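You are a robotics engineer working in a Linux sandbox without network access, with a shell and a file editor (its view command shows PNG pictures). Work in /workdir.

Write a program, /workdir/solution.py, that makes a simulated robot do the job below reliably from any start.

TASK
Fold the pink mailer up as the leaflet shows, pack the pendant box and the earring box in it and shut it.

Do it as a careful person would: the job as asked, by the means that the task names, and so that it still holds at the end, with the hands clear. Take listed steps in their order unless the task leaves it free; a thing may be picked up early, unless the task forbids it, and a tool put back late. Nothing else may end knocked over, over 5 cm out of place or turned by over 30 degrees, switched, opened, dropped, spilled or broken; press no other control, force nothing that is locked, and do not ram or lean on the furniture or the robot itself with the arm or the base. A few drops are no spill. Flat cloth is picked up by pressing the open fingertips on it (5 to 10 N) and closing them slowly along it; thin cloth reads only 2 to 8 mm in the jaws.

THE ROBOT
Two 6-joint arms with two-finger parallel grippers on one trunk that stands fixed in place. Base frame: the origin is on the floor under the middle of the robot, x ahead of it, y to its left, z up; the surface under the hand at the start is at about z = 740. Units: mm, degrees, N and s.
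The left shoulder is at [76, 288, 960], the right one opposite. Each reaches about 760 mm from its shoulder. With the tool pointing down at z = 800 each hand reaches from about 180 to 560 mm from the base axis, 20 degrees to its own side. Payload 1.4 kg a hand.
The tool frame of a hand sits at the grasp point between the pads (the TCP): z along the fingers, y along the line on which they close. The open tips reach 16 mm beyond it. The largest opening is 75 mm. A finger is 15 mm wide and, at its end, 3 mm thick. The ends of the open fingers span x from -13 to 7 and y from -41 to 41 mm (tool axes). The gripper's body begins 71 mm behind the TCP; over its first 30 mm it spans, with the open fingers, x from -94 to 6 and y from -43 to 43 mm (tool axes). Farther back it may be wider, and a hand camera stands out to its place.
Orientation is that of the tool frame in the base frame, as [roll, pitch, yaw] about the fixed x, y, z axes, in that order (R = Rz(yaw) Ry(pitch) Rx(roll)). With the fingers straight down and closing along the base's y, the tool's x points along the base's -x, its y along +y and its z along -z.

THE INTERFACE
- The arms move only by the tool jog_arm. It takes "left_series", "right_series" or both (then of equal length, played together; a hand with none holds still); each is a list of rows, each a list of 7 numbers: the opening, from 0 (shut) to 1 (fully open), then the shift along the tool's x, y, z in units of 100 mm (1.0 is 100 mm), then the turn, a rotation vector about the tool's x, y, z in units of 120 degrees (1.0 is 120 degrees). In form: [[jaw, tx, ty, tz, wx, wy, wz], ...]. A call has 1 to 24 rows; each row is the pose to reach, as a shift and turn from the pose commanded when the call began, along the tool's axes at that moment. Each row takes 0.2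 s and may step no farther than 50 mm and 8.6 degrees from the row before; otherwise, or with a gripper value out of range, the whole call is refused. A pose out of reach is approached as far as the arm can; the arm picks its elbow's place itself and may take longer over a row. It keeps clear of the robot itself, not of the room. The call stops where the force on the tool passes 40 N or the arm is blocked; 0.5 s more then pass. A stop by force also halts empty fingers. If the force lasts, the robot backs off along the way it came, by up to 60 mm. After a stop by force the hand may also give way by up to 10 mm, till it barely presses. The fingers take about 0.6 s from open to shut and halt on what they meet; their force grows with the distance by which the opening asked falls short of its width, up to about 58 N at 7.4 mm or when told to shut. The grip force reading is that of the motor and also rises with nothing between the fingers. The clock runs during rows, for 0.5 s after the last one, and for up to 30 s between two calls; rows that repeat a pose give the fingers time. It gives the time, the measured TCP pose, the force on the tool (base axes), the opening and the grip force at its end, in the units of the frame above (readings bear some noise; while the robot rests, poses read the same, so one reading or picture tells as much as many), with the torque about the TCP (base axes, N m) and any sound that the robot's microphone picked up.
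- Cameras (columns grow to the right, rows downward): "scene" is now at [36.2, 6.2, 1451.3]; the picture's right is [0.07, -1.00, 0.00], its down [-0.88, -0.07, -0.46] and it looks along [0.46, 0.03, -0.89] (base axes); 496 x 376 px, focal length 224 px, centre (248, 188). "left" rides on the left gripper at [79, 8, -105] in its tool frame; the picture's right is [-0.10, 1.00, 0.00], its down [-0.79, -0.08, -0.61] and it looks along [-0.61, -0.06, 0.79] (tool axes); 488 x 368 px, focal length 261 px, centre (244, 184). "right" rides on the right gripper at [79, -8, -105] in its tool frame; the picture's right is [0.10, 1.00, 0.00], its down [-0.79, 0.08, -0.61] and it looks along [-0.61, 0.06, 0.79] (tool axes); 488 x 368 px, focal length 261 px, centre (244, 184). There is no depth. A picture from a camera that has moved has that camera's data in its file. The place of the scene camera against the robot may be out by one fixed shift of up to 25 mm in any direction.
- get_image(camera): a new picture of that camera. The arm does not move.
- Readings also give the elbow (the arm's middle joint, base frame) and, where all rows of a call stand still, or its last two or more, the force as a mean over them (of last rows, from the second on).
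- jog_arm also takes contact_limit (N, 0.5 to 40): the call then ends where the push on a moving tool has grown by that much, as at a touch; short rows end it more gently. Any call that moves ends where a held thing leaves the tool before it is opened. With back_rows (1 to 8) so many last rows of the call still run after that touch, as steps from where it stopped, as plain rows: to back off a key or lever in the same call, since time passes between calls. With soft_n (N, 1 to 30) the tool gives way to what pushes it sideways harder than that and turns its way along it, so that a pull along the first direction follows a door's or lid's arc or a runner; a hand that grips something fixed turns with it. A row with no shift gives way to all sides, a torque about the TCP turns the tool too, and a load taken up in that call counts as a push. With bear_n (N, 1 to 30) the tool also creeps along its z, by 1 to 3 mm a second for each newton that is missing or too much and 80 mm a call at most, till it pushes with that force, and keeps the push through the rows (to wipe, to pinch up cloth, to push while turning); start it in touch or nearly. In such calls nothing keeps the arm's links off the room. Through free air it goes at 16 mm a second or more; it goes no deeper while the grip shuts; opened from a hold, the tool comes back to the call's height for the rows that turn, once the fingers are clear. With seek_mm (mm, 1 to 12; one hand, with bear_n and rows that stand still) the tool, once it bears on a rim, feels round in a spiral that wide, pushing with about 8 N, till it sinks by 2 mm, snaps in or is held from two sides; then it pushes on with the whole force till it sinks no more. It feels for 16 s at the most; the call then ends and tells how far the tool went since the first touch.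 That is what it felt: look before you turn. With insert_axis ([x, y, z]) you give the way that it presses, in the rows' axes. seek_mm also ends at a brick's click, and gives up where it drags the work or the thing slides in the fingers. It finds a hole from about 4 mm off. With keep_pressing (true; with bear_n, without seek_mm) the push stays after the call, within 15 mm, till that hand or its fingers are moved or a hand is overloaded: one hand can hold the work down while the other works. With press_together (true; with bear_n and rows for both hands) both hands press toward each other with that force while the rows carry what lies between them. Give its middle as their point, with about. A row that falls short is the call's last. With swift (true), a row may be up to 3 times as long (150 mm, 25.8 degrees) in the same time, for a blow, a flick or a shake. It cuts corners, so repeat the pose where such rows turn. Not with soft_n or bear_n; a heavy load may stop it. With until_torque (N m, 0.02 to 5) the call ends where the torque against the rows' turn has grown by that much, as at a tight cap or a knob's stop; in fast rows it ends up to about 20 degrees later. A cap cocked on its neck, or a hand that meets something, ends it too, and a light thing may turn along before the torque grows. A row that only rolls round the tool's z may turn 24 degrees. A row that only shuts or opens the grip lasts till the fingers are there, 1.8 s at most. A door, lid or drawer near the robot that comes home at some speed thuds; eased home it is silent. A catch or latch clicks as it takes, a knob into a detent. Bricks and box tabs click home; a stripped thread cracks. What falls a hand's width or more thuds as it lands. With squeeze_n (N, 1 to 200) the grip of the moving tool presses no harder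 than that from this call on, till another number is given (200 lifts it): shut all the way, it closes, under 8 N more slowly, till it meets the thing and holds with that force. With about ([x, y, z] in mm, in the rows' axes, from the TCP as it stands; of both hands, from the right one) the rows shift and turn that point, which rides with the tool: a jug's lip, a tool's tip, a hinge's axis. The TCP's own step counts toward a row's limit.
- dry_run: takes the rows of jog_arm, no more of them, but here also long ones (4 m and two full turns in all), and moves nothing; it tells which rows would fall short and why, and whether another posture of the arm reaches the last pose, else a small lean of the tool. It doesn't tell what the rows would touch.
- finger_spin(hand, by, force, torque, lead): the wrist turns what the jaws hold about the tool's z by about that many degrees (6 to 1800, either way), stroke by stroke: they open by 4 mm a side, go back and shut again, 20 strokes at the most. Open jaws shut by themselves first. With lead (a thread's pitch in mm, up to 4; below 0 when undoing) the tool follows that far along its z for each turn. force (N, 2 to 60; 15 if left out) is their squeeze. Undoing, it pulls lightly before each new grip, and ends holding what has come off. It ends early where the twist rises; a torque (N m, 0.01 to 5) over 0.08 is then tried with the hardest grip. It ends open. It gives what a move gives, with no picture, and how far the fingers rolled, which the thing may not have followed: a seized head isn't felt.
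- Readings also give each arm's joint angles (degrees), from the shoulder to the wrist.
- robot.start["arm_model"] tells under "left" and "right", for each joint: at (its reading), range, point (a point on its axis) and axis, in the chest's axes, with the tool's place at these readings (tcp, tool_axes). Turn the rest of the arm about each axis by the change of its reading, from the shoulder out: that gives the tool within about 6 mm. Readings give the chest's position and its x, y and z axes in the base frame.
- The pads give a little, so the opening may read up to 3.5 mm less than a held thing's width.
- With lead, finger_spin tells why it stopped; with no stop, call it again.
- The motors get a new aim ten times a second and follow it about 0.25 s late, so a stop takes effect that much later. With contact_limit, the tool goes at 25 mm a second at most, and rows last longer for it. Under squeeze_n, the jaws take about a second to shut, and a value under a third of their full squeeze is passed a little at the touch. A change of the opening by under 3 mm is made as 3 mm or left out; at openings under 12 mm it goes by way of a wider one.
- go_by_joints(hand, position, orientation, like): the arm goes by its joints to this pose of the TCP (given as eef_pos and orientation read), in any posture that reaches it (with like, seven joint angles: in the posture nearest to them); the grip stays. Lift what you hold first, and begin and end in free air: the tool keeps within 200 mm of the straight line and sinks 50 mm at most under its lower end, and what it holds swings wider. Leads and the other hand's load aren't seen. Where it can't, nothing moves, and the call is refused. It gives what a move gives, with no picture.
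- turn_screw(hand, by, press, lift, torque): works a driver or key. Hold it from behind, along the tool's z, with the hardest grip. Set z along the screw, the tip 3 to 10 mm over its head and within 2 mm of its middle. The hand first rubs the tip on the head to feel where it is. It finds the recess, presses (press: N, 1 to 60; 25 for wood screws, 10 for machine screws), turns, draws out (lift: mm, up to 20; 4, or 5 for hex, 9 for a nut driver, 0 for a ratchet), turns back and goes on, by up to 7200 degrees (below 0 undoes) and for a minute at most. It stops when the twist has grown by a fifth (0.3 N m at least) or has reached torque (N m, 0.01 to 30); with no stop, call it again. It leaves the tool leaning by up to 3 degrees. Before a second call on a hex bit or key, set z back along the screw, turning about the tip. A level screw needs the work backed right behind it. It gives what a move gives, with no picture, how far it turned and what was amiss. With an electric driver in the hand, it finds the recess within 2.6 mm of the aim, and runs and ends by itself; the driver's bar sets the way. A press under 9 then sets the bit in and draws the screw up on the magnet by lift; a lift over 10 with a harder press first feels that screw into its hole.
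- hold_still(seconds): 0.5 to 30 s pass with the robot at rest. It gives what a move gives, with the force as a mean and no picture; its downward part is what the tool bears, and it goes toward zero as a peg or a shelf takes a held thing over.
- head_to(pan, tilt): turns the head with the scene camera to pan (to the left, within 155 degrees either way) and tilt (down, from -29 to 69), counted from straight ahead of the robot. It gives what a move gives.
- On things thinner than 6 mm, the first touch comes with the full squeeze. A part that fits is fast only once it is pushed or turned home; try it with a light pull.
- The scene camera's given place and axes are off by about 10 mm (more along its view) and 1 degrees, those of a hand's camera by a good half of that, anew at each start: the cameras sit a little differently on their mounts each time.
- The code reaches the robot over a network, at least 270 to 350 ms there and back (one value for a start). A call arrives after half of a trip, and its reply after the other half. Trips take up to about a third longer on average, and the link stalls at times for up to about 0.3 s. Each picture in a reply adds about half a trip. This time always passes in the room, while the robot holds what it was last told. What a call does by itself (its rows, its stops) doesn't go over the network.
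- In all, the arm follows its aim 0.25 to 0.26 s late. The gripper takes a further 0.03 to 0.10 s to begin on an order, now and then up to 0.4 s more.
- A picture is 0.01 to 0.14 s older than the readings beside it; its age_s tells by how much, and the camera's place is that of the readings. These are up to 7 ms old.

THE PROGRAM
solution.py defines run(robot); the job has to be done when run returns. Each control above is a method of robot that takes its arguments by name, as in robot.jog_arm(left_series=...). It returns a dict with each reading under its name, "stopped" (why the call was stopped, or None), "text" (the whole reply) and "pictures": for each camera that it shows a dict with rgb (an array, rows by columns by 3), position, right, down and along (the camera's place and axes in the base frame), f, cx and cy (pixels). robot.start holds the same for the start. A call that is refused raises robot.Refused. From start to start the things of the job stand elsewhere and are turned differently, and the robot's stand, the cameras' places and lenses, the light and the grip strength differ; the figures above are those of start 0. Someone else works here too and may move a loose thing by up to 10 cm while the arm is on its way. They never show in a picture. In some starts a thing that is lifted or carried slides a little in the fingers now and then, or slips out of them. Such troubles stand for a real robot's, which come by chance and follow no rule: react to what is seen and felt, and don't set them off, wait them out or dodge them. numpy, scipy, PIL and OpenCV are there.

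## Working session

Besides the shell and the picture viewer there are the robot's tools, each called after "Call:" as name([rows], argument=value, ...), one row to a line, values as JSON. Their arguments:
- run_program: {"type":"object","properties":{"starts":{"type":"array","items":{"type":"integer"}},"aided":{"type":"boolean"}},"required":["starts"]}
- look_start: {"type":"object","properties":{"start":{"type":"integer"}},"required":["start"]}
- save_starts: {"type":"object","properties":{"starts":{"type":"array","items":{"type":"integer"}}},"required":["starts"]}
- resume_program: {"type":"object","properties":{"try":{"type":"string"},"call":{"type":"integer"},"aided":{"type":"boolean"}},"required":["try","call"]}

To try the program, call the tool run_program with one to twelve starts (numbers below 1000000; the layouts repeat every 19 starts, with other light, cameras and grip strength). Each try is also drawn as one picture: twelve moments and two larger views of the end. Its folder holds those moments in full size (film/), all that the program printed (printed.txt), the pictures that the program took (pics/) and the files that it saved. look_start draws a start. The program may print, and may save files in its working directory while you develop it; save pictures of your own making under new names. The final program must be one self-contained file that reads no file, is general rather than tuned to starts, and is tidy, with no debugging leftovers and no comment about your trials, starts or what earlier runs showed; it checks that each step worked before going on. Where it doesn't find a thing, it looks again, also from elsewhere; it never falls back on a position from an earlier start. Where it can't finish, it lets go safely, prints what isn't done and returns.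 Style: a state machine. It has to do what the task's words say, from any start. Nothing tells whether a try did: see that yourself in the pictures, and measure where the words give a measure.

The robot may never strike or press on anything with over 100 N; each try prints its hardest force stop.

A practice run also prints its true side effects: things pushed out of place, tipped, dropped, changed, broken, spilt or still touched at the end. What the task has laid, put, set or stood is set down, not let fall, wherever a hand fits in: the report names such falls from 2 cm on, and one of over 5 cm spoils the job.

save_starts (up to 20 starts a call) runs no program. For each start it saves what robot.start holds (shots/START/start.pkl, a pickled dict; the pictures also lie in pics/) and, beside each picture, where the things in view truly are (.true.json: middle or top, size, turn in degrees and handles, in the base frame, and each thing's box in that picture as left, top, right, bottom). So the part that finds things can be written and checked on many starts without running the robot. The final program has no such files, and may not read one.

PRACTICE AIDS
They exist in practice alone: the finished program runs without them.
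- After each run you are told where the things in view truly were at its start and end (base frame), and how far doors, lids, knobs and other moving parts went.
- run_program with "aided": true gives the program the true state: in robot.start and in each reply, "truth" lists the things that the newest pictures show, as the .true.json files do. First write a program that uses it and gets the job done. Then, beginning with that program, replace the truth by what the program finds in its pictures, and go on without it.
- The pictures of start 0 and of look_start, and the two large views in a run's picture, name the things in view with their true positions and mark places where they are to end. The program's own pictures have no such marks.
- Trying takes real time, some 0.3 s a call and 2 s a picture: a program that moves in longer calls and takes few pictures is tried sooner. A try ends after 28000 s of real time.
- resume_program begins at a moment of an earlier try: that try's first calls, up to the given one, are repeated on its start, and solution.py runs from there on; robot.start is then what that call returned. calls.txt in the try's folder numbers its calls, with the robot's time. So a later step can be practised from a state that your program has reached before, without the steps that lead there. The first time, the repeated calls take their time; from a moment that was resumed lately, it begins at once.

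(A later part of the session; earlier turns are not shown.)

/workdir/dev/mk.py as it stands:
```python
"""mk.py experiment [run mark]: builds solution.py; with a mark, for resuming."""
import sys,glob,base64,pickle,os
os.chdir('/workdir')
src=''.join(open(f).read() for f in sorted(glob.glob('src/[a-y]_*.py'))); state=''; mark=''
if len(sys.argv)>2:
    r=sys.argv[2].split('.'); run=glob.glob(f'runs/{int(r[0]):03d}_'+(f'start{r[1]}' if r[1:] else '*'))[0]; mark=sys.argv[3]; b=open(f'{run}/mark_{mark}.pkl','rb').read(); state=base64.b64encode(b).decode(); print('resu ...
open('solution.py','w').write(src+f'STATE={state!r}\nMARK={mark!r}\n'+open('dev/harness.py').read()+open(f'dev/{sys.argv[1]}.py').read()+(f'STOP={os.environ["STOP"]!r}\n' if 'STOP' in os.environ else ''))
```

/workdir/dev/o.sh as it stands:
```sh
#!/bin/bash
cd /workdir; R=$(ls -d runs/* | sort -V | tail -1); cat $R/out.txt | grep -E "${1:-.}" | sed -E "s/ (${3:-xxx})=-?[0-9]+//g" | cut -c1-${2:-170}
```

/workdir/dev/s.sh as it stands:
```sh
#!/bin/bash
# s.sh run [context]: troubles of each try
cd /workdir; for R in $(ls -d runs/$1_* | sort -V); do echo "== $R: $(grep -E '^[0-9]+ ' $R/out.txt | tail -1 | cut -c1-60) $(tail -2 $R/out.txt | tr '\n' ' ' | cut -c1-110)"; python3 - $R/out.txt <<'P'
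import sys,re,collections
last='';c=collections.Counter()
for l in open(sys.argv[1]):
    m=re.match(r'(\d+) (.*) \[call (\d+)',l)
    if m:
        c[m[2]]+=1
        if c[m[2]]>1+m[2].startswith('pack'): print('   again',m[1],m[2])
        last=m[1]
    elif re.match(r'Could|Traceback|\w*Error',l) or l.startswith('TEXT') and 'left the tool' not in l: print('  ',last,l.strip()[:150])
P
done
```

```bash
cd /workdir; dev/o.sh . 200 | tail -42
```

```text
17 roll the right wall [call 336 t 871 cpu 1]
plan r cost [3 6 4] lean 30 to 180 cam -180
grip r 8.8
grip r 8.4
grip r 9.1
SOUND 346 heard: click, click {}
press [ 7.6 -80.2 9.7] [ 8. -84.5 10. ] 9.3 [0. 0. 0. 0. 0. 0.]
press [ 6.3 -83.7 6.7] [ 8. -84.5 10. ] 9.3 [0. 0. 0. 0. 0. 0.]
press [-29.6 -84.4 83.2] [-29.5 -84.5 83. ] 30.2 [0. 0. 0. 0. 0. 0.]
look 0.000/52 at [372. 193. -3.] off [0. 0.2 -0.2] fw=89 bw=87 lbe=-17 lw=18 rfe=84(90) rbe=88 row=90 rwt=90(82) riw=90(98)
18 hold the right wall [call 351 t 900 cpu 1]
STOPPED
END cpu 0 wall 23 calls 351
```

```bash
cd /workdir; python3 dev/mk.py j1
```

```text
(no output)
```

Call:
run_program(starts=[1,5,12,0,2,9,11,14], aided=true)

```text
start 1: the program ran to its end; ended at 1083 s after 395 calls; force stops 0; side effects: mailer is still touched; mailer left side is still touched; mailer left inner is still touched; picture: runs/103_start1/film.png
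truly, at the start (base frame, mm): pink mailer middle [397.0, 191.0, 741.0], turned -118.0 degrees; pendant box middle [495.0, -201.0, 757.0], turned 164.0 degrees; pink mailer inside top [400.0, 189.0, 743.0], turned -118.0 degrees; earring box middle [525.0, -101.0, 757.0], turned 164.0 degrees; pink mailer front wall middle [322.0, 232.0, 741.0], turned to 0.0 degrees (shut 90.0, open 0.0); pink mailer right front ear middle [271.0, 135.0, 741.0], turned to -0.0 degrees (shut 90.0, open 0.0); pink mailer right outer wall middle [340.0, 86.0, 741.0], turned to -0.0 degrees (shut 90.0, open 0.0); pink mailer left front ear middle [375.0, 327.0, 741.0], turned to -0.0 degrees (shut 90.0, open 0.0); pink mailer left outer wall middle [454.0, 297.0, 741.0], turned to -0.0 degrees (shut 90.0, open 0.0); pink mailer back wall middle [472.0, 151.0, 741.0], turned to -0.0 degrees (shut 90.0, open 0.0); pink mailer right wall top middle [323.0, 55.0, 741.0], turned to 0.0 degrees (shut 90.0, open 0.0); pink mailer right back ear middle [419.0, 56.0, 741.0], turned to 0.0 degrees (shut 90.0, open 0.0); pink mailer left wall top middle [470.0, 328.0, 741.0], turned to 0.0 degrees (shut 90.0, open 0.0); pink mailer right inner wall middle [307.0, 25.0, 741.0], turned to 0.0 degrees (shut 90.0, open 0.0); pink mailer left back ear middle [523.0, 247.0, 741.0], turned to 0.0 degrees (shut 90.0, open 0.0); pink mailer left inner wall middle [487.0, 358.0, 741.0], turned to 0.0 degrees (shut 90.0, open 0.0)
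truly, at the end (base frame, mm): pink mailer middle [383.0, 109.0, 741.0], turned -89.0 degrees; pendant box middle [495.0, -201.0, 757.0], turned 164.0 degrees; pink mailer inside top [387.0, 109.0, 743.0], turned -89.0 degrees; earring box middle [525.0, -101.0, 757.0], turned 164.0 degrees; pink mailer left front ear middle [350.0, 193.0, 772.0], turned to 89.5 degrees (shut 90.0, open 0.0); pink mailer left outer wall middle [381.0, 197.0, 773.0], turned to 89.8 degrees (shut 90.0, open 0.0); pink mailer left inner wall middle [381.0, 191.0, 774.0], turned to 98.5 degrees (shut 90.0, open 0.0); pink mailer left wall top middle [381.0, 194.0, 805.0], turned to 81.9 degrees (shut 90.0, open 0.0); pink mailer left back ear middle [411.0, 195.0, 772.0], turned to 89.5 degrees (shut 90.0, open 0.0); pink mailer front wall middle [328.0, 108.0, 773.0], turned to 89.4 degrees (shut 90.0, open 0.0); pink mailer back wall middle [437.0, 110.0, 773.0], turned to 89.4 degrees (shut 90.0, open 0.0); pink mailer left lid wing middle [438.0, 210.0, 857.0], turned to -4.3 degrees (shut 90.0, open 0.0); pink mailer lid middle [438.0, 110.0, 857.0], turned to -0.4 degrees (shut 90.0, open 0.0); pink mailer right inner wall middle [385.0, 28.0, 774.0], turned to 95.8 degrees (shut 90.0, open 0.0); pink mailer right wall top middle [385.0, 24.0, 805.0], turned to 83.5 degrees (shut 90.0, open 0.0); pink mailer tuck flap middle [440.0, 110.0, 937.0], turned to 0.2 degrees (shut 90.0, open 0.0)
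truly, parts that move: pink mailer front wall turns from 90 (shut) to 0 (open) degrees: 0 at the start, 0 to 89.4 on the way, 89.4 at the end; pink mailer right front ear turns from 90 (shut) to 0 (open) degrees: -0 at the start, -0 to 163.3 on the way, 89.5 at the end; pink mailer right outer wall turns from 90 (shut) to 0 (open) degrees: -0 at the start, -0.7 to 90.4 on the way, 89.6 at the end; pink mailer left front ear turns from 90 (shut) to 0 (open) degrees: -0 at the start, -0 to 168.9 on the way, 89.5 at the end; pink mailer left outer wall turns from 90 (shut) to 0 (open) degrees: -0 at the start, -0 to 90.4 on the way, 89.8 at the end; pink mailer back wall turns from 90 (shut) to 0 (open) degrees: -0 at the start, -0.1 to 150.1 on the way, 89.4 at the end; pink mailer right wall top turns from 90 (shut) to 0 (open) degrees: 0 at the start, -0.7 to 92.3 on the way, 83.5 at the end; pink mailer right back ear turns from 90 (shut) to 0 (open) degrees: 0 at the start, -30.1 to 163.6 on the way, 89.5 at the end

start 5: the program ran to its end; ended at 1108 s after 419 calls; force stops 0; side effects: mailer is still touched; mailer left side is still touched; mailer left inner is still touched; picture: runs/103_start5/film.png
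truly, at the start (base frame, mm): pink mailer middle [367.0, 188.0, 741.0], turned -124.0 degrees; pendant box middle [294.0, -219.0, 757.0], turned 175.0 degrees; pink mailer inside top [370.0, 186.0, 743.0], turned -124.0 degrees; earring box middle [304.0, -114.0, 757.0], turned 175.0 degrees; pink mailer front wall middle [296.0, 235.0, 741.0], turned to 0.0 degrees (shut 90.0, open 0.0); pink mailer right front ear middle [237.0, 144.0, 741.0], turned to -0.0 degrees (shut 90.0, open 0.0); pink mailer right outer wall middle [300.0, 88.0, 741.0], turned to -0.0 degrees (shut 90.0, open 0.0); order board middle [299.0, -169.0, 744.0], turned 175.0 degrees; pink mailer right wall top middle [281.0, 59.0, 741.0], turned to 0.0 degrees (shut 90.0, open 0.0); pink mailer right inner wall middle [262.0, 31.0, 741.0], turned to 0.0 degrees (shut 90.0, open 0.0); pink mailer left front ear middle [358.0, 325.0, 741.0], turned to -0.0 degrees (shut 90.0, open 0.0); pink mailer back wall middle [438.0, 140.0, 741.0], turned to -0.0 degrees (shut 90.0, open 0.0); pink mailer right back ear middle [377.0, 51.0, 741.0], turned to 0.0 degrees (shut 90.0, open 0.0); pink mailer left outer wall middle [434.0, 288.0, 741.0], turned to -0.0 degrees (shut 90.0, open 0.0); pink mailer left wall top middle [453.0, 317.0, 741.0], turned to 0.0 degrees (shut 90.0, open 0.0); pink mailer left back ear middle [497.0, 232.0, 741.0], turned to 0.0 degrees (shut 90.0, open 0.0)
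truly, at the end (base frame, mm): pink mailer middle [391.0, 104.0, 741.0], turned -91.0 degrees; pendant box middle [294.0, -219.0, 757.0], turned 175.0 degrees; pink mailer inside top [395.0, 104.0, 743.0], turned -91.0 degrees; earring box middle [304.0, -114.0, 757.0], turned 175.0 degrees; pink mailer left front ear middle [362.0, 189.0, 772.0], turned to 89.6 degrees (shut 90.0, open 0.0); pink mailer left outer wall middle [392.0, 192.0, 773.0], turned to 90.0 degrees (shut 90.0, open 0.0); pink mailer left inner wall middle [392.0, 185.0, 774.0], turned to 98.3 degrees (shut 90.0, open 0.0); pink mailer left wall top middle [392.0, 188.0, 805.0], turned to 82.0 degrees (shut 90.0, open 0.0); pink mailer front wall middle [337.0, 104.0, 773.0], turned to 89.4 degrees (shut 90.0, open 0.0); pink mailer back wall middle [446.0, 103.0, 773.0], turned to 89.3 degrees (shut 90.0, open 0.0); pink mailer left lid wing middle [450.0, 203.0, 857.0], turned to -4.3 degrees (shut 90.0, open 0.0); pink mailer lid middle [447.0, 103.0, 857.0], turned to -0.6 degrees (shut 90.0, open 0.0); pink mailer right wall top middle [390.0, 19.0, 805.0], turned to 78.6 degrees (shut 90.0, open 0.0); pink mailer tuck flap middle [449.0, 103.0, 937.0], turned to 0.2 degrees (shut 90.0, open 0.0); pink mailer right lid wing middle [446.0, 3.0, 857.0], turned to 0.1 degrees (shut 90.0, open 0.0); order board middle [299.0, -169.0, 744.0], turned 175.0 degrees
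truly, parts that move: pink mailer front wall turns from 90 (shut) to 0 (open) degrees: 0 at the start, 0 to 90.1 on the way, 89.4 at the end; pink mailer right front ear turns from 90 (shut) to 0 (open) degrees: -0 at the start, -0 to 160.8 on the way, 89.5 at the end; pink mailer right outer wall turns from 90 (shut) to 0 (open) degrees: -0 at the start, -0.8 to 90.4 on the way, 89.7 at the end; pink mailer right wall top turns from 90 (shut) to 0 (open) degrees: 0 at the start, -0.7 to 80.2 on the way, 78.6 at the end; pink mailer right inner wall turns from 90 (shut) to 0 (open) degrees: 0 at the start, 0 to 110.3 on the way, 100.7 at the end; pink mailer left front ear turns from 90 (shut) to 0 (open) degrees: -0 at the start, -0 to 168.1 on the way, 89.6 at the end; pink mailer back wall turns from 90 (shut) to 0 (open) degrees: -0 at the start, -0.1 to 148.1 on the way, 89.3 at the end; pink mailer right back ear turns from 90 (shut) to 0 (open) degrees: 0 at the start, -23.9 to 162.3 on the way, 89.7 at the end

start 12: the program ran to its end; ended at 785 s after 290 calls; force stops 0; side effects: mailer is still touched; mailer front is still touched; picture: runs/103_start12/film.png
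truly, at the start (base frame, mm): pink mailer middle [290.0, 248.0, 741.0], turned -66.0 degrees; pendant box middle [371.0, -163.0, 757.0], turned -172.0 degrees; pink mailer inside top [293.0, 249.0, 743.0], turned -66.0 degrees; earring box middle [357.0, -59.0, 757.0], turned -172.0 degrees; pink mailer back wall middle [368.0, 282.0, 741.0], turned to -0.0 degrees (shut 90.0, open 0.0); pink mailer front wall middle [212.0, 213.0, 741.0], turned to 0.0 degrees (shut 90.0, open 0.0); order board middle [364.0, -114.0, 744.0], turned -172.0 degrees; pink mailer left outer wall middle [242.0, 358.0, 741.0], turned to -0.0 degrees (shut 90.0, open 0.0); pink mailer right outer wall middle [338.0, 138.0, 741.0], turned to -0.0 degrees (shut 90.0, open 0.0); pink mailer left back ear middle [323.0, 381.0, 741.0], turned to 0.0 degrees (shut 90.0, open 0.0); pink mailer right back ear middle [410.0, 182.0, 741.0], turned to 0.0 degrees (shut 90.0, open 0.0); pink mailer right inner wall middle [365.0, 74.0, 741.0], turned to 0.0 degrees (shut 90.0, open 0.0); pink mailer left front ear middle [169.0, 314.0, 741.0], turned to -0.0 degrees (shut 90.0, open 0.0); pink mailer right front ear middle [256.0, 114.0, 741.0], turned to -0.0 degrees (shut 90.0, open 0.0); pink mailer left wall top middle [228.0, 390.0, 741.0], turned to 0.0 degrees (shut 90.0, open 0.0); pink mailer lid middle [445.0, 315.0, 741.0], turned to -0.0 degrees (shut 90.0, open 0.0)
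truly, at the end (base frame, mm): pink mailer middle [407.0, 248.0, 741.0], turned -89.0 degrees; pendant box middle [371.0, -163.0, 757.0], turned -172.0 degrees; pink mailer inside top [411.0, 248.0, 743.0], turned -89.0 degrees; earring box middle [357.0, -59.0, 757.0], turned -172.0 degrees; pink mailer front wall middle [352.0, 247.0, 773.0], turned to 88.9 degrees (shut 90.0, open 0.0); pink mailer left front ear middle [351.0, 356.0, 772.0], turned to 0.2 degrees (shut 90.0, open 0.0); pink mailer right lid wing middle [486.0, 148.0, 855.0], turned to 0.2 degrees (shut 90.0, open 0.0); pink mailer left outer wall middle [406.0, 368.0, 742.0], turned to 0.1 degrees (shut 90.0, open 0.0); pink mailer back wall middle [468.0, 248.0, 772.0], turned to 78.0 degrees (shut 90.0, open 0.0); pink mailer right front ear middle [362.0, 140.0, 772.0], turned to 21.4 degrees (shut 90.0, open 0.0); pink mailer right back ear middle [473.0, 140.0, 770.0], turned to -11.2 degrees (shut 90.0, open 0.0); pink mailer left wall top middle [405.0, 403.0, 742.0], turned to -0.0 degrees (shut 90.0, open 0.0); pink mailer left back ear middle [471.0, 357.0, 770.0], turned to -11.2 degrees (shut 90.0, open 0.0); pink mailer right outer wall middle [408.0, 128.0, 742.0], turned to 0.0 degrees (shut 90.0, open 0.0); pink mailer right wall top middle [409.0, 93.0, 742.0], turned to 0.3 degrees (shut 90.0, open 0.0); pink mailer lid middle [485.0, 249.0, 855.0], turned to 0.3 degrees (shut 90.0, open 0.0)
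truly, parts that move: pink mailer back wall turns from 90 (shut) to 0 (open) degrees: -0 at the start, -0.1 to 148.3 on the way, 78 at the end; pink mailer front wall turns from 90 (shut) to 0 (open) degrees: 0 at the start, 0 to 88.9 on the way, 88.9 at the end; pink mailer left outer wall turns from 90 (shut) to 0 (open) degrees: -0 at the start, -0 to 2 on the way, 0.1 at the end; pink mailer right outer wall turns from 90 (shut) to 0 (open) degrees: -0 at the start, -0.8 to 0.8 on the way, 0 at the end; pink mailer left back ear turns from 90 (shut) to 0 (open) degrees: 0 at the start, -25.3 to 0.4 on the way, -11.2 at the end; pink mailer right back ear turns from 90 (shut) to 0 (open) degrees: 0 at the start, -25.3 to 0.3 on the way, -11.2 at the end; pink mailer right inner wall turns from 90 (shut) to 0 (open) degrees: 0 at the start, 0 to 0.8 on the way, 0.1 at the end; pink mailer left front ear turns from 90 (shut) to 0 (open) degrees: -0 at the start, -0 to 0.2 on the way, 0.2 at the end

start 0: the program ran to its end; ended at 344 s after 138 calls; force stops 0; side effects: none; picture: runs/103_start0/film.png
truly, at the start (base frame, mm): pink mailer middle [287.0, 135.0, 741.0], turned -109.0 degrees; pendant box middle [367.0, -197.0, 757.0], turned 11.0 degrees; pink mailer inside top [291.0, 134.0, 743.0], turned -109.0 degrees; earring box middle [387.0, -300.0, 757.0], turned 11.0 degrees; pink mailer back wall middle [368.0, 107.0, 741.0], turned to -0.0 degrees (shut 90.0, open 0.0); order board middle [377.0, -246.0, 744.0], turned 11.0 degrees; pink mailer right back ear middle [332.0, 5.0, 741.0], turned to 0.0 degrees (shut 90.0, open 0.0); pink mailer right outer wall middle [248.0, 21.0, 741.0], turned to -0.0 degrees (shut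 90.0, open 0.0); pink mailer lid middle [448.0, 80.0, 741.0], turned to -0.0 degrees (shut 90.0, open 0.0); pink mailer right wall top middle [237.0, -12.0, 741.0], turned to 0.0 degrees (shut 90.0, open 0.0); pink mailer right lid wing middle [415.0, -15.0, 741.0], turned to 0.0 degrees (shut 90.0, open 0.0); pink mailer front wall middle [207.0, 162.0, 741.0], turned to 0.0 degrees (shut 90.0, open 0.0); pink mailer left back ear middle [402.0, 210.0, 741.0], turned to 0.0 degrees (shut 90.0, open 0.0); pink mailer right front ear middle [172.0, 59.0, 741.0], turned to -0.0 degrees (shut 90.0, open 0.0); pink mailer left outer wall middle [326.0, 248.0, 741.0], turned to -0.0 degrees (shut 90.0, open 0.0); pink mailer right inner wall middle [226.0, -44.0, 741.0], turned to 0.0 degrees (shut 90.0, open 0.0)
truly, at the end (base frame, mm): pink mailer middle [322.0, 176.0, 741.0], turned -91.0 degrees; pendant box middle [367.0, -197.0, 757.0], turned 11.0 degrees; pink mailer inside top [326.0, 176.0, 743.0], turned -91.0 degrees; earring box middle [387.0, -300.0, 757.0], turned 11.0 degrees; pink mailer right outer wall middle [321.0, 56.0, 742.0], turned to 0.0 degrees (shut 90.0, open 0.0); pink mailer right back ear middle [399.0, 67.0, 760.0], turned to 0.1 degrees (shut 90.0, open 0.0); pink mailer right wall top middle [321.0, 21.0, 742.0], turned to -0.0 degrees (shut 90.0, open 0.0); pink mailer back wall middle [401.0, 175.0, 761.0], turned to 38.1 degrees (shut 90.0, open 0.0); pink mailer right front ear middle [237.0, 68.0, 742.0], turned to 0.0 degrees (shut 90.0, open 0.0); pink mailer left lid wing middle [462.0, 273.0, 820.0], turned to 21.6 degrees (shut 90.0, open 0.0); pink mailer right inner wall middle [320.0, -13.0, 742.0], turned to -0.0 degrees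 (shut 90.0, open 0.0); pink mailer front wall middle [237.0, 177.0, 742.0], turned to 0.0 degrees (shut 90.0, open 0.0); pink mailer right lid wing middle [466.0, 74.0, 813.0], turned to 0.2 degrees (shut 90.0, open 0.0); pink mailer lid middle [467.0, 175.0, 813.0], turned to 0.7 degrees (shut 90.0, open 0.0); pink mailer tuck flap middle [529.0, 174.0, 864.0], turned to 0.3 degrees (shut 90.0, open 0.0); pink mailer left back ear middle [401.0, 284.0, 760.0], turned to 0.4 degrees (shut 90.0, open 0.0)
truly, parts that move: pink mailer back wall turns from 90 (shut) to 0 (open) degrees: -0 at the start, -0.1 to 88.4 on the way, 38.1 at the end; pink mailer right back ear turns from 90 (shut) to 0 (open) degrees: 0 at the start, 0 to 0.1 on the way, 0.1 at the end; pink mailer right outer wall turns from 90 (shut) to 0 (open) degrees: -0 at the start, -0 to 0.1 on the way, 0 at the end; pink mailer lid turns from 90 (shut) to 0 (open) degrees: -0 at the start, -1.4 to 7.4 on the way, 0.7 at the end; pink mailer right wall top turns from 90 (shut) to 0 (open) degrees: 0 at the start, 0 to 0 on the way, -0 at the end; pink mailer right lid wing turns from 90 (shut) to 0 (open) degrees: 0 at the start, 0 to 0.2 on the way, 0.2 at the end; pink mailer front wall turns from 90 (shut) to 0 (open) degrees: 0 at the start, 0 to 0 on the way, 0 at the end; pink mailer left back ear turns from 90 (shut) to 0 (open) degrees: 0 at the start, 0 to 0.4 on the way, 0.4 at the end

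start 2: the program ran to its end; ended at 1099 s after 404 calls; force stops 0; side effects: mailer left side is still touched; mailer left inner is still touched; picture: runs/103_start2/film.png
truly, at the start (base frame, mm): pink mailer middle [387.0, 190.0, 741.0], turned -100.0 degrees; pendant box middle [508.0, -114.0, 757.0], turned -38.0 degrees; pink mailer inside top [391.0, 190.0, 743.0], turned -100.0 degrees; earring box middle [443.0, -197.0, 757.0], turned -38.0 degrees; pink mailer front wall middle [303.0, 204.0, 741.0], turned to 0.0 degrees (shut 90.0, open 0.0); pink mailer right front ear middle [286.0, 97.0, 741.0], turned to -0.0 degrees (shut 90.0, open 0.0); pink mailer right outer wall middle [367.0, 72.0, 741.0], turned to -0.0 degrees (shut 90.0, open 0.0); pink mailer back wall middle [471.0, 176.0, 741.0], turned to -0.0 degrees (shut 90.0, open 0.0); pink mailer left front ear middle [322.0, 311.0, 741.0], turned to -0.0 degrees (shut 90.0, open 0.0); pink mailer right wall top middle [361.0, 37.0, 741.0], turned to 0.0 degrees (shut 90.0, open 0.0); pink mailer left outer wall middle [407.0, 308.0, 741.0], turned to -0.0 degrees (shut 90.0, open 0.0); pink mailer right back ear middle [452.0, 69.0, 741.0], turned to 0.0 degrees (shut 90.0, open 0.0); pink mailer left back ear middle [488.0, 283.0, 741.0], turned to 0.0 degrees (shut 90.0, open 0.0); pink mailer right inner wall middle [355.0, 4.0, 741.0], turned to 0.0 degrees (shut 90.0, open 0.0); pink mailer left wall top middle [413.0, 343.0, 741.0], turned to 0.0 degrees (shut 90.0, open 0.0); pink mailer lid middle [554.0, 162.0, 741.0], turned to -0.0 degrees (shut 90.0, open 0.0)
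truly, at the end (base frame, mm): pink mailer middle [373.0, 109.0, 741.0], turned -89.0 degrees; pendant box middle [508.0, -114.0, 757.0], turned -38.0 degrees; pink mailer inside top [377.0, 109.0, 743.0], turned -89.0 degrees; earring box middle [443.0, -197.0, 757.0], turned -38.0 degrees; pink mailer left front ear middle [341.0, 193.0, 772.0], turned to 89.5 degrees (shut 90.0, open 0.0); pink mailer left outer wall middle [371.0, 197.0, 773.0], turned to 89.9 degrees (shut 90.0, open 0.0); pink mailer left inner wall middle [371.0, 191.0, 774.0], turned to 98.2 degrees (shut 90.0, open 0.0); pink mailer left wall top middle [371.0, 194.0, 805.0], turned to 82.2 degrees (shut 90.0, open 0.0); pink mailer left back ear middle [402.0, 195.0, 772.0], turned to 89.5 degrees (shut 90.0, open 0.0); pink mailer front wall middle [319.0, 108.0, 773.0], turned to 89.4 degrees (shut 90.0, open 0.0); pink mailer back wall middle [427.0, 110.0, 773.0], turned to 89.4 degrees (shut 90.0, open 0.0); pink mailer left lid wing middle [428.0, 210.0, 857.0], turned to -3.4 degrees (shut 90.0, open 0.0); pink mailer lid middle [429.0, 110.0, 857.0], turned to -0.6 degrees (shut 90.0, open 0.0); pink mailer right inner wall middle [375.0, 28.0, 774.0], turned to 95.9 degrees (shut 90.0, open 0.0); pink mailer right wall top middle [375.0, 24.0, 805.0], turned to 83.4 degrees (shut 90.0, open 0.0); pink mailer tuck flap middle [430.0, 110.0, 937.0], turned to 0.2 degrees (shut 90.0, open 0.0)
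truly, parts that move: pink mailer front wall turns from 90 (shut) to 0 (open) degrees: 0 at the start, 0 to 89.4 on the way, 89.4 at the end; pink mailer right front ear turns from 90 (shut) to 0 (open) degrees: -0 at the start, -0 to 164.2 on the way, 89.5 at the end; pink mailer right outer wall turns from 90 (shut) to 0 (open) degrees: -0 at the start, -0.8 to 90.4 on the way, 89.6 at the end; pink mailer back wall turns from 90 (shut) to 0 (open) degrees: -0 at the start, -0.1 to 151.6 on the way, 89.4 at the end; pink mailer left front ear turns from 90 (shut) to 0 (open) degrees: -0 at the start, -0 to 165.2 on the way, 89.5 at the end; pink mailer right wall top turns from 90 (shut) to 0 (open) degrees: 0 at the start, -0.7 to 90.7 on the way, 83.4 at the end; pink mailer left outer wall turns from 90 (shut) to 0 (open) degrees: -0 at the start, -0 to 90.4 on the way, 89.9 at the end; pink mailer right back ear turns from 90 (shut) to 0 (open) degrees: 0 at the start, -35.5 to 160.5 on the way, 89.6 at the end

start 9: the program ran to its end; ended at 1042 s after 383 calls; force stops 0; side effects: mailer is still touched; mailer left side is still touched; mailer left inner is still touched; picture: runs/103_start9/film.png
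truly, at the start (base frame, mm): pink mailer middle [338.0, 101.0, 741.0], turned -72.0 degrees; pendant box middle [439.0, -204.0, 757.0], turned 41.0 degrees; pink mailer inside top [342.0, 102.0, 743.0], turned -72.0 degrees; earring box middle [508.0, -283.0, 757.0], turned 41.0 degrees; pink mailer front wall middle [257.0, 74.0, 741.0], turned to 0.0 degrees (shut 90.0, open 0.0); pink mailer back wall middle [419.0, 128.0, 741.0], turned to -0.0 degrees (shut 90.0, open 0.0); pink mailer left outer wall middle [300.0, 215.0, 741.0], turned to -0.0 degrees (shut 90.0, open 0.0); pink mailer left front ear middle [224.0, 178.0, 741.0], turned to -0.0 degrees (shut 90.0, open 0.0); pink mailer right outer wall middle [376.0, -13.0, 741.0], turned to -0.0 degrees (shut 90.0, open 0.0); pink mailer right front ear middle [292.0, -29.0, 741.0], turned to -0.0 degrees (shut 90.0, open 0.0); pink mailer left back ear middle [384.0, 231.0, 741.0], turned to 0.0 degrees (shut 90.0, open 0.0); pink mailer left wall top middle [290.0, 248.0, 741.0], turned to 0.0 degrees (shut 90.0, open 0.0); pink mailer right back ear middle [452.0, 24.0, 741.0], turned to 0.0 degrees (shut 90.0, open 0.0); pink mailer right wall top middle [387.0, -46.0, 741.0], turned to 0.0 degrees (shut 90.0, open 0.0); pink mailer left inner wall middle [279.0, 281.0, 741.0], turned to 0.0 degrees (shut 90.0, open 0.0); pink mailer lid middle [499.0, 154.0, 741.0], turned to -0.0 degrees (shut 90.0, open 0.0)
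truly, at the end (base frame, mm): pink mailer middle [381.0, 109.0, 741.0], turned -90.0 degrees; pendant box middle [439.0, -204.0, 757.0], turned 41.0 degrees; pink mailer inside top [385.0, 109.0, 743.0], turned -90.0 degrees; earring box middle [508.0, -283.0, 757.0], turned 41.0 degrees; pink mailer left front ear middle [350.0, 194.0, 772.0], turned to 89.6 degrees (shut 90.0, open 0.0); pink mailer left outer wall middle [381.0, 197.0, 773.0], turned to 90.1 degrees (shut 90.0, open 0.0); pink mailer left inner wall middle [381.0, 191.0, 774.0], turned to 98.4 degrees (shut 90.0, open 0.0); pink mailer left wall top middle [381.0, 194.0, 805.0], turned to 82.0 degrees (shut 90.0, open 0.0); pink mailer left back ear middle [411.0, 194.0, 772.0], turned to 89.6 degrees (shut 90.0, open 0.0); pink mailer front wall middle [326.0, 109.0, 773.0], turned to 89.4 degrees (shut 90.0, open 0.0); pink mailer back wall middle [435.0, 109.0, 773.0], turned to 89.4 degrees (shut 90.0, open 0.0); pink mailer left lid wing middle [438.0, 209.0, 857.0], turned to -3.8 degrees (shut 90.0, open 0.0); pink mailer lid middle [436.0, 109.0, 857.0], turned to -0.2 degrees (shut 90.0, open 0.0); pink mailer right wall top middle [380.0, 24.0, 805.0], turned to 81.9 degrees (shut 90.0, open 0.0); pink mailer tuck flap middle [437.0, 109.0, 937.0], turned to 0.2 degrees (shut 90.0, open 0.0); pink mailer right lid wing middle [436.0, 9.0, 857.0], turned to 0.2 degrees (shut 90.0, open 0.0)
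truly, parts that move: pink mailer front wall turns from 90 (shut) to 0 (open) degrees: 0 at the start, 0 to 89.4 on the way, 89.4 at the end; pink mailer back wall turns from 90 (shut) to 0 (open) degrees: -0 at the start, -0.1 to 151.5 on the way, 89.4 at the end; pink mailer left outer wall turns from 90 (shut) to 0 (open) degrees: -0 at the start, -0 to 90.4 on the way, 90.1 at the end; pink mailer left front ear turns from 90 (shut) to 0 (open) degrees: -0 at the start, -0 to 166.3 on the way, 89.6 at the end; pink mailer right outer wall turns from 90 (shut) to 0 (open) degrees: -0 at the start, -0.8 to 90.4 on the way, 89.6 at the end; pink mailer right front ear turns from 90 (shut) to 0 (open) degrees: -0 at the start, -0 to 163.8 on the way, 89.5 at the end; pink mailer left back ear turns from 90 (shut) to 0 (open) degrees: 0 at the start, -35.8 to 168.7 on the way, 89.6 at the end; pink mailer left wall top turns from 90 (shut) to 0 (open) degrees: 0 at the start, -0.1 to 99.1 on the way, 82 at the end

start 11: the program ran to its end; ended at 120 s after 41 calls; force stops 0; side effects: none; picture: runs/103_start11/film.png
truly, at the start (base frame, mm): pink mailer middle [300.0, 146.0, 741.0], turned -86.0 degrees; pendant box middle [386.0, -269.0, 757.0], turned 70.0 degrees; pink mailer inside top [304.0, 146.0, 743.0], turned -86.0 degrees; earring box middle [485.0, -305.0, 757.0], turned 70.0 degrees; pink mailer right outer wall middle [310.0, 26.0, 741.0], turned to -0.0 degrees (shut 90.0, open 0.0); pink mailer back wall middle [386.0, 152.0, 741.0], turned to -0.0 degrees (shut 90.0, open 0.0); pink mailer right back ear middle [393.0, 44.0, 741.0], turned to 0.0 degrees (shut 90.0, open 0.0); pink mailer right wall top middle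 [312.0, -9.0, 741.0], turned to 0.0 degrees (shut 90.0, open 0.0); pink mailer front wall middle [215.0, 139.0, 741.0], turned to 0.0 degrees (shut 90.0, open 0.0); pink mailer right front ear middle [225.0, 31.0, 741.0], turned to -0.0 degrees (shut 90.0, open 0.0); pink mailer right inner wall middle [315.0, -43.0, 741.0], turned to 0.0 degrees (shut 90.0, open 0.0); pink mailer right lid wing middle [477.0, 59.0, 741.0], turned to 0.0 degrees (shut 90.0, open 0.0); pink mailer lid middle [469.0, 159.0, 741.0], turned to -0.0 degrees (shut 90.0, open 0.0); pink mailer left outer wall middle [291.0, 265.0, 741.0], turned to -0.0 degrees (shut 90.0, open 0.0); pink mailer left back ear middle [376.0, 261.0, 741.0], turned to 0.0 degrees (shut 90.0, open 0.0); pink mailer left front ear middle [208.0, 248.0, 741.0], turned to -0.0 degrees (shut 90.0, open 0.0)
truly, at the end (base frame, mm): pink mailer middle [301.0, 144.0, 742.0], turned -85.0 degrees; pendant box middle [386.0, -269.0, 757.0], turned 70.0 degrees; pink mailer inside top [305.0, 145.0, 743.0], turned -85.0 degrees; earring box middle [485.0, -305.0, 757.0], turned 70.0 degrees; pink mailer right wall top middle [313.0, -10.0, 742.0], turned to -0.1 degrees (shut 90.0, open 0.0); pink mailer right inner wall middle [316.0, -44.0, 742.0], turned to 0.1 degrees (shut 90.0, open 0.0); pink mailer right outer wall middle [310.0, 25.0, 742.0], turned to -0.0 degrees (shut 90.0, open 0.0); pink mailer right back ear middle [393.0, 43.0, 742.0], turned to 0.0 degrees (shut 90.0, open 0.0); pink mailer right front ear middle [225.0, 29.0, 742.0], turned to -0.0 degrees (shut 90.0, open 0.0); pink mailer right lid wing middle [478.0, 58.0, 742.0], turned to 0.0 degrees (shut 90.0, open 0.0); pink mailer back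 wall middle [386.0, 151.0, 742.0], turned to -0.0 degrees (shut 90.0, open 0.0); pink mailer front wall middle [216.0, 138.0, 742.0], turned to -0.0 degrees (shut 90.0, open 0.0); pink mailer lid middle [470.0, 158.0, 742.0], turned to 0.0 degrees (shut 90.0, open 0.0); pink mailer tuck flap middle [550.0, 164.0, 742.0], turned to -0.0 degrees (shut 90.0, open 0.0); order board middle [433.0, -286.0, 744.0], turned 70.0 degrees; pink mailer left back ear middle [376.0, 259.0, 742.0], turned to 0.0 degrees (shut 90.0, open 0.0)
truly, parts that move: pink mailer right outer wall turns from 90 (shut) to 0 (open) degrees: -0 at the start, -0 to -0 on the way, -0 at the end; pink mailer back wall turns from 90 (shut) to 0 (open) degrees: -0 at the start, -0 to -0 on the way, -0 at the end; pink mailer right back ear turns from 90 (shut) to 0 (open) degrees: 0 at the start, 0 to 0 on the way, 0 at the end; pink mailer right wall top turns from 90 (shut) to 0 (open) degrees: 0 at the start, -0.1 to 0 on the way, -0.1 at the end; pink mailer front wall turns from 90 (shut) to 0 (open) degrees: 0 at the start, 0 to 0 on the way, -0 at the end; pink mailer right front ear turns from 90 (shut) to 0 (open) degrees: -0 at the start, -0 to -0 on the way, -0 at the end; pink mailer right inner wall turns from 90 (shut) to 0 (open) degrees: 0 at the start, 0 to 0.1 on the way, 0.1 at the end; pink mailer right lid wing turns from 90 (shut) to 0 (open) degrees: 0 at the start, 0 to 0 on the way, 0 at the end

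start 14: the program ran to its end; ended at 1430 s after 590 calls; force stops 0; side effects: none; picture: runs/103_start14/film.png
truly, at the start (base frame, mm): pink mailer middle [287.0, 137.0, 741.0], turned -75.0 degrees; pendant box middle [486.0, -256.0, 757.0], turned -97.0 degrees; pink mailer inside top [291.0, 138.0, 743.0], turned -75.0 degrees; earring box middle [382.0, -243.0, 757.0], turned -97.0 degrees; pink mailer front wall middle [205.0, 115.0, 741.0], turned to 0.0 degrees (shut 90.0, open 0.0); pink mailer right front ear middle [234.0, 11.0, 741.0], turned to -0.0 degrees (shut 90.0, open 0.0); pink mailer right outer wall middle [318.0, 22.0, 741.0], turned to -0.0 degrees (shut 90.0, open 0.0); pink mailer back wall middle [370.0, 160.0, 741.0], turned to -0.0 degrees (shut 90.0, open 0.0); pink mailer left front ear middle [177.0, 221.0, 741.0], turned to -0.0 degrees (shut 90.0, open 0.0); pink mailer left outer wall middle [256.0, 253.0, 741.0], turned to -0.0 degrees (shut 90.0, open 0.0); pink mailer right wall top middle [327.0, -12.0, 741.0], turned to 0.0 degrees (shut 90.0, open 0.0); pink mailer right back ear middle [396.0, 54.0, 741.0], turned to 0.0 degrees (shut 90.0, open 0.0); pink mailer left wall top middle [247.0, 287.0, 741.0], turned to 0.0 degrees (shut 90.0, open 0.0); pink mailer left back ear middle [340.0, 264.0, 741.0], turned to 0.0 degrees (shut 90.0, open 0.0); pink mailer right inner wall middle [336.0, -45.0, 741.0], turned to 0.0 degrees (shut 90.0, open 0.0); pink mailer left inner wall middle [238.0, 320.0, 741.0], turned to 0.0 degrees (shut 90.0, open 0.0)
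truly, at the end (base frame, mm): pink mailer left wall top middle [431.0, 197.0, 805.0], turned to 82.4 degrees (shut 90.0, open 0.0); order board middle [437.0, -250.0, 744.0], turned -97.0 degrees; pink mailer left outer wall middle [431.0, 201.0, 773.0], turned to 89.6 degrees (shut 90.0, open 0.0); pink mailer left inner wall middle [431.0, 194.0, 774.0], turned to 96.9 degrees (shut 90.0, open 0.0); pink mailer left lid wing middle [432.0, 187.0, 779.0], turned to 95.9 degrees (shut 90.0, open 0.0); pink mailer lid middle [432.0, 112.0, 802.0], turned to 91.3 degrees (shut 90.0, open 0.0); pink mailer front wall middle [377.0, 112.0, 773.0], turned to 89.4 degrees (shut 90.0, open 0.0); pink mailer tuck flap middle [380.0, 112.0, 772.0], turned to 88.2 degrees (shut 90.0, open 0.0); pink mailer back wall middle [485.0, 113.0, 773.0], turned to 91.0 degrees (shut 90.0, open 0.0); pink mailer right wall top middle [432.0, 27.0, 805.0], turned to 82.6 degrees (shut 90.0, open 0.0); pink mailer right inner wall middle [432.0, 31.0, 774.0], turned to 96.7 degrees (shut 90.0, open 0.0); pink mailer right outer wall middle [432.0, 24.0, 773.0], turned to 89.6 degrees (shut 90.0, open 0.0)
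truly, parts that move: pink mailer front wall turns from 90 (shut) to 0 (open) degrees: 0 at the start, 0 to 89.8 on the way, 89.4 at the end; pink mailer right front ear turns from 90 (shut) to 0 (open) degrees: -0 at the start, -0 to 162 on the way, 89.5 at the end; pink mailer right outer wall turns from 90 (shut) to 0 (open) degrees: -0 at the start, -0.1 to 90.4 on the way, 89.6 at the end; pink mailer back wall turns from 90 (shut) to 0 (open) degrees: -0 at the start, -0.1 to 150.2 on the way, 91 at the end; pink mailer left front ear turns from 90 (shut) to 0 (open) degrees: -0 at the start, -1 to 168.4 on the way, 89.5 at the end; pink mailer left outer wall turns from 90 (shut) to 0 (open) degrees: -0 at the start, -0 to 90.5 on the way, 89.6 at the end; pink mailer right wall top turns from 90 (shut) to 0 (open) degrees: 0 at the start, -0.7 to 88.8 on the way, 82.6 at the end; pink mailer right back ear turns from 90 (shut) to 0 (open) degrees: 0 at the start, -30.3 to 161.5 on the way, 89.5 at the end
```

```bash
cd /workdir; dev/s.sh 103 | cut -c1-170
```

```text
== runs/103_start0: 5 push the back wall up [call 128 t 333 cpu 33] STOPPED END cpu 33 wall 190 calls 138 
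   5 TEXT 131 ['right hand out of reach, approached as far as the arm can: row 2 (row 2: the arm would meet the other arm; short by 19.0 mm and 3.0 degrees
   5 Could not push the back wall up: an arm stopped: it fell short of its aim.
   5 TEXT 133 ['right hand out of reach, approached as far as the arm can: row 1 (row 1: the arm would meet the other arm; short by 26.0 mm and 4.0 degrees
   5 Could not see how the mailer stands: an arm stopped: it fell short of its aim.
   5 TEXT 135 ['right hand out of reach, approached as far as the arm can: row 1 (row 1: the arm would meet the other arm; short by 25.0 mm and 4.0 degrees
   5 Could not see how the mailer stands: an arm stopped: it fell short of its aim.
   5 TEXT 137 ['right hand out of reach, approached as far as the arm can: row 1 (row 1: the arm would meet the other arm; short by 25.0 mm and 4.0 degrees
   5 Could not see how the mailer stands: an arm stopped: it fell short of its aim.
== runs/103_start1: 23 roll the left wall [call 372 t 991 cpu 89] STOPPED END cpu 135 wall 885 calls 395 
   3 TEXT 97 ["left hand out of reach, approached as far as the arm can: row 1 (row 1: the arm can't take that pose from this posture; short by 0.0 mm and 
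   again 4 hook the left lid wing
   23 TEXT 383 ["left hand out of reach, approached as far as the arm can: row 6 (row 6: the arm would meet the robot's body; short by 3.0 mm and 1.0 degree
   23 Could not roll the left wall: an arm stopped: it fell short of its aim.
   23 TEXT 384 ["left hand out of reach, approached as far as the arm can: row 1 (row 1: the arm would meet the robot's body; short by 5.0 mm and 1.0 degree
   23 Could not see how the mailer stands: the left hand finds no free way.
   23 TEXT 386 ["left hand out of reach, approached as far as the arm can: row 1 (row 1: the arm would meet the robot's body; short by 4.0 mm and 1.0 degree
   23 Could not see how the mailer stands: the left hand finds no free way.
   23 TEXT 388 ["left hand out of reach, approached as far as the arm can: row 1 (row 1: the arm would meet the robot's body; short by 5.0 mm and 1.0 degree
   23 Could not see how the mailer stands: the left hand finds no free way.
   23 TEXT 394 ["left hand out of reach, approached as far as the arm can: row 1 (row 1: the arm would meet the robot's body; short by 5.0 mm and 1.0 degree
== runs/103_start2: 24 roll the left wall [call 381 t 1002 cpu 87] STOPPED END cpu 137 wall 865 calls 404 
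   again 4 hook the left lid wing
   again 5 hook the left lid wing
   24 TEXT 392 ["left hand out of reach, approached as far as the arm can: row 6 (row 6: the arm would meet the robot's body; short by 13.0 mm and 2.0 degre
   24 Could not roll the left wall: an arm stopped: it fell short of its aim.
   24 TEXT 393 ["left hand out of reach, approached as far as the arm can: row 1 (row 1: the arm would meet the robot's body; short by 4.0 mm and 1.0 degree
   24 Could not see how the mailer stands: the left hand finds no free way.
   24 TEXT 395 ["left hand out of reach, approached as far as the arm can: row 1 (row 1: the arm would meet the robot's body; short by 5.0 mm and 1.0 degree
   24 Could not see how the mailer stands: the left hand finds no free way.
   24 TEXT 397 ["left hand out of reach, approached as far as the arm can: row 1 (row 1: the arm would meet the robot's body; short by 4.0 mm and 1.0 degree
   24 Could not see how the mailer stands: the left hand finds no free way.
   24 TEXT 403 ["left hand out of reach, approached as far as the arm can: row 1 (row 1: the arm would meet the robot's body; short by 4.0 mm and 1.0 degree
== runs/103_start5: 24 roll the left wall [call 396 t 1018 cpu 88] STOPPED END cpu 133 wall 884 calls 419 
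   again 5 move the mailer to work on the back wall
   24 TEXT 407 ["left hand out of reach, approached as far as the arm can: row 8 (row 8: the arm would meet the robot's body; short by 13.0 mm and 2.0 degre
   24 Could not roll the left wall: an arm stopped: it fell short of its aim.
   24 TEXT 408 ["left hand out of reach, approached as far as the arm can: row 1 (row 1: the arm would meet the robot's body; short by 5.0 mm and 1.0 degree
   24 Could not see how the mailer stands: the left hand finds no free way.
   24 TEXT 410 ["left hand out of reach, approached as far as the arm can: row 1 (row 1: the arm would meet the robot's body; short by 4.0 mm and 1.0 degree
   24 Could not see how the mailer stands: the left hand finds no free way.
   24 TEXT 412 ["left hand out of reach, approached as far as the arm can: row 1 (row 1: the arm would meet the robot's body; short by 5.0 mm and 1.0 degree
   24 Could not see how the mailer stands: the left hand finds no free way.
   24 TEXT 418 ["left hand out of reach, approached as far as the arm can: row 1 (row 1: the arm would meet the robot's body; short by 6.0 mm and 1.0 degree
== runs/103_start9: 22 roll the left wall [call 360 t 950 cpu 86] STOPPED END cpu 131 wall 838 calls 383 
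   22 TEXT 371 ["left hand out of reach, approached as far as the arm can: row 7 (row 7: the arm would meet the robot's body; short by 13.0 mm and 2.0 degre
   22 Could not roll the left wall: an arm stopped: it fell short of its aim.
   22 TEXT 372 ["left hand out of reach, approached as far as the arm can: row 1 (row 1: the arm would meet the robot's body; short by 4.0 mm and 0.0 degree
   22 Could not see how the mailer stands: the left hand finds no free way.
   22 TEXT 374 ["left hand out of reach, approached as far as the arm can: row 1 (row 1: the arm would meet the robot's body; short by 5.0 mm and 1.0 degree
   22 Could not see how the mailer stands: the left hand finds no free way.
   22 TEXT 376 ["left hand out of reach, approached as far as the arm can: row 1 (row 1: the arm would meet the robot's body; short by 5.0 mm and 1.0 degree
   22 Could not see how the mailer stands: the left hand finds no free way.
   22 TEXT 382 ["left hand out of reach, approached as far as the arm can: row 1 (row 1: the arm would meet the robot's body; short by 5.0 mm and 1.0 degree
== runs/103_start11: 4 survey the table [call 41 t 120 cpu 15] STOPPED END cpu 15 wall 76 calls 41 
   1 Could not survey the table: the left hand cannot reach its aim.
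   again 2 survey the table
   2 Could not survey the table: the left hand cannot reach its aim.
   again 3 survey the table
   3 Could not survey the table: the left hand cannot reach its aim.
   again 4 survey the table
== runs/103_start12: 13 clasp the front wall [call 278 t 739 cpu 88] STOPPED END cpu 90 wall 513 calls 290 
   again 7 move the mailer to work on the front wall
   12 Could not see how the mailer stands: the right hand finds no place to look from.
   12 Could not see how the mailer stands: the right hand finds no place to look from.
   again 13 clasp the front wall
   13 Could not see how the mailer stands: the right hand finds no place to look from.
   13 Could not see how the mailer stands: the right hand finds no place to look from.
== runs/103_start14: 41 stand clear [call 589 t 1424 cpu 110] The mailer is folded, packed and shut. END cpu 110 wall 1063 calls 590 
   again 4 move the mailer to work on the back wall
   again 5 hook the left lid wing
```

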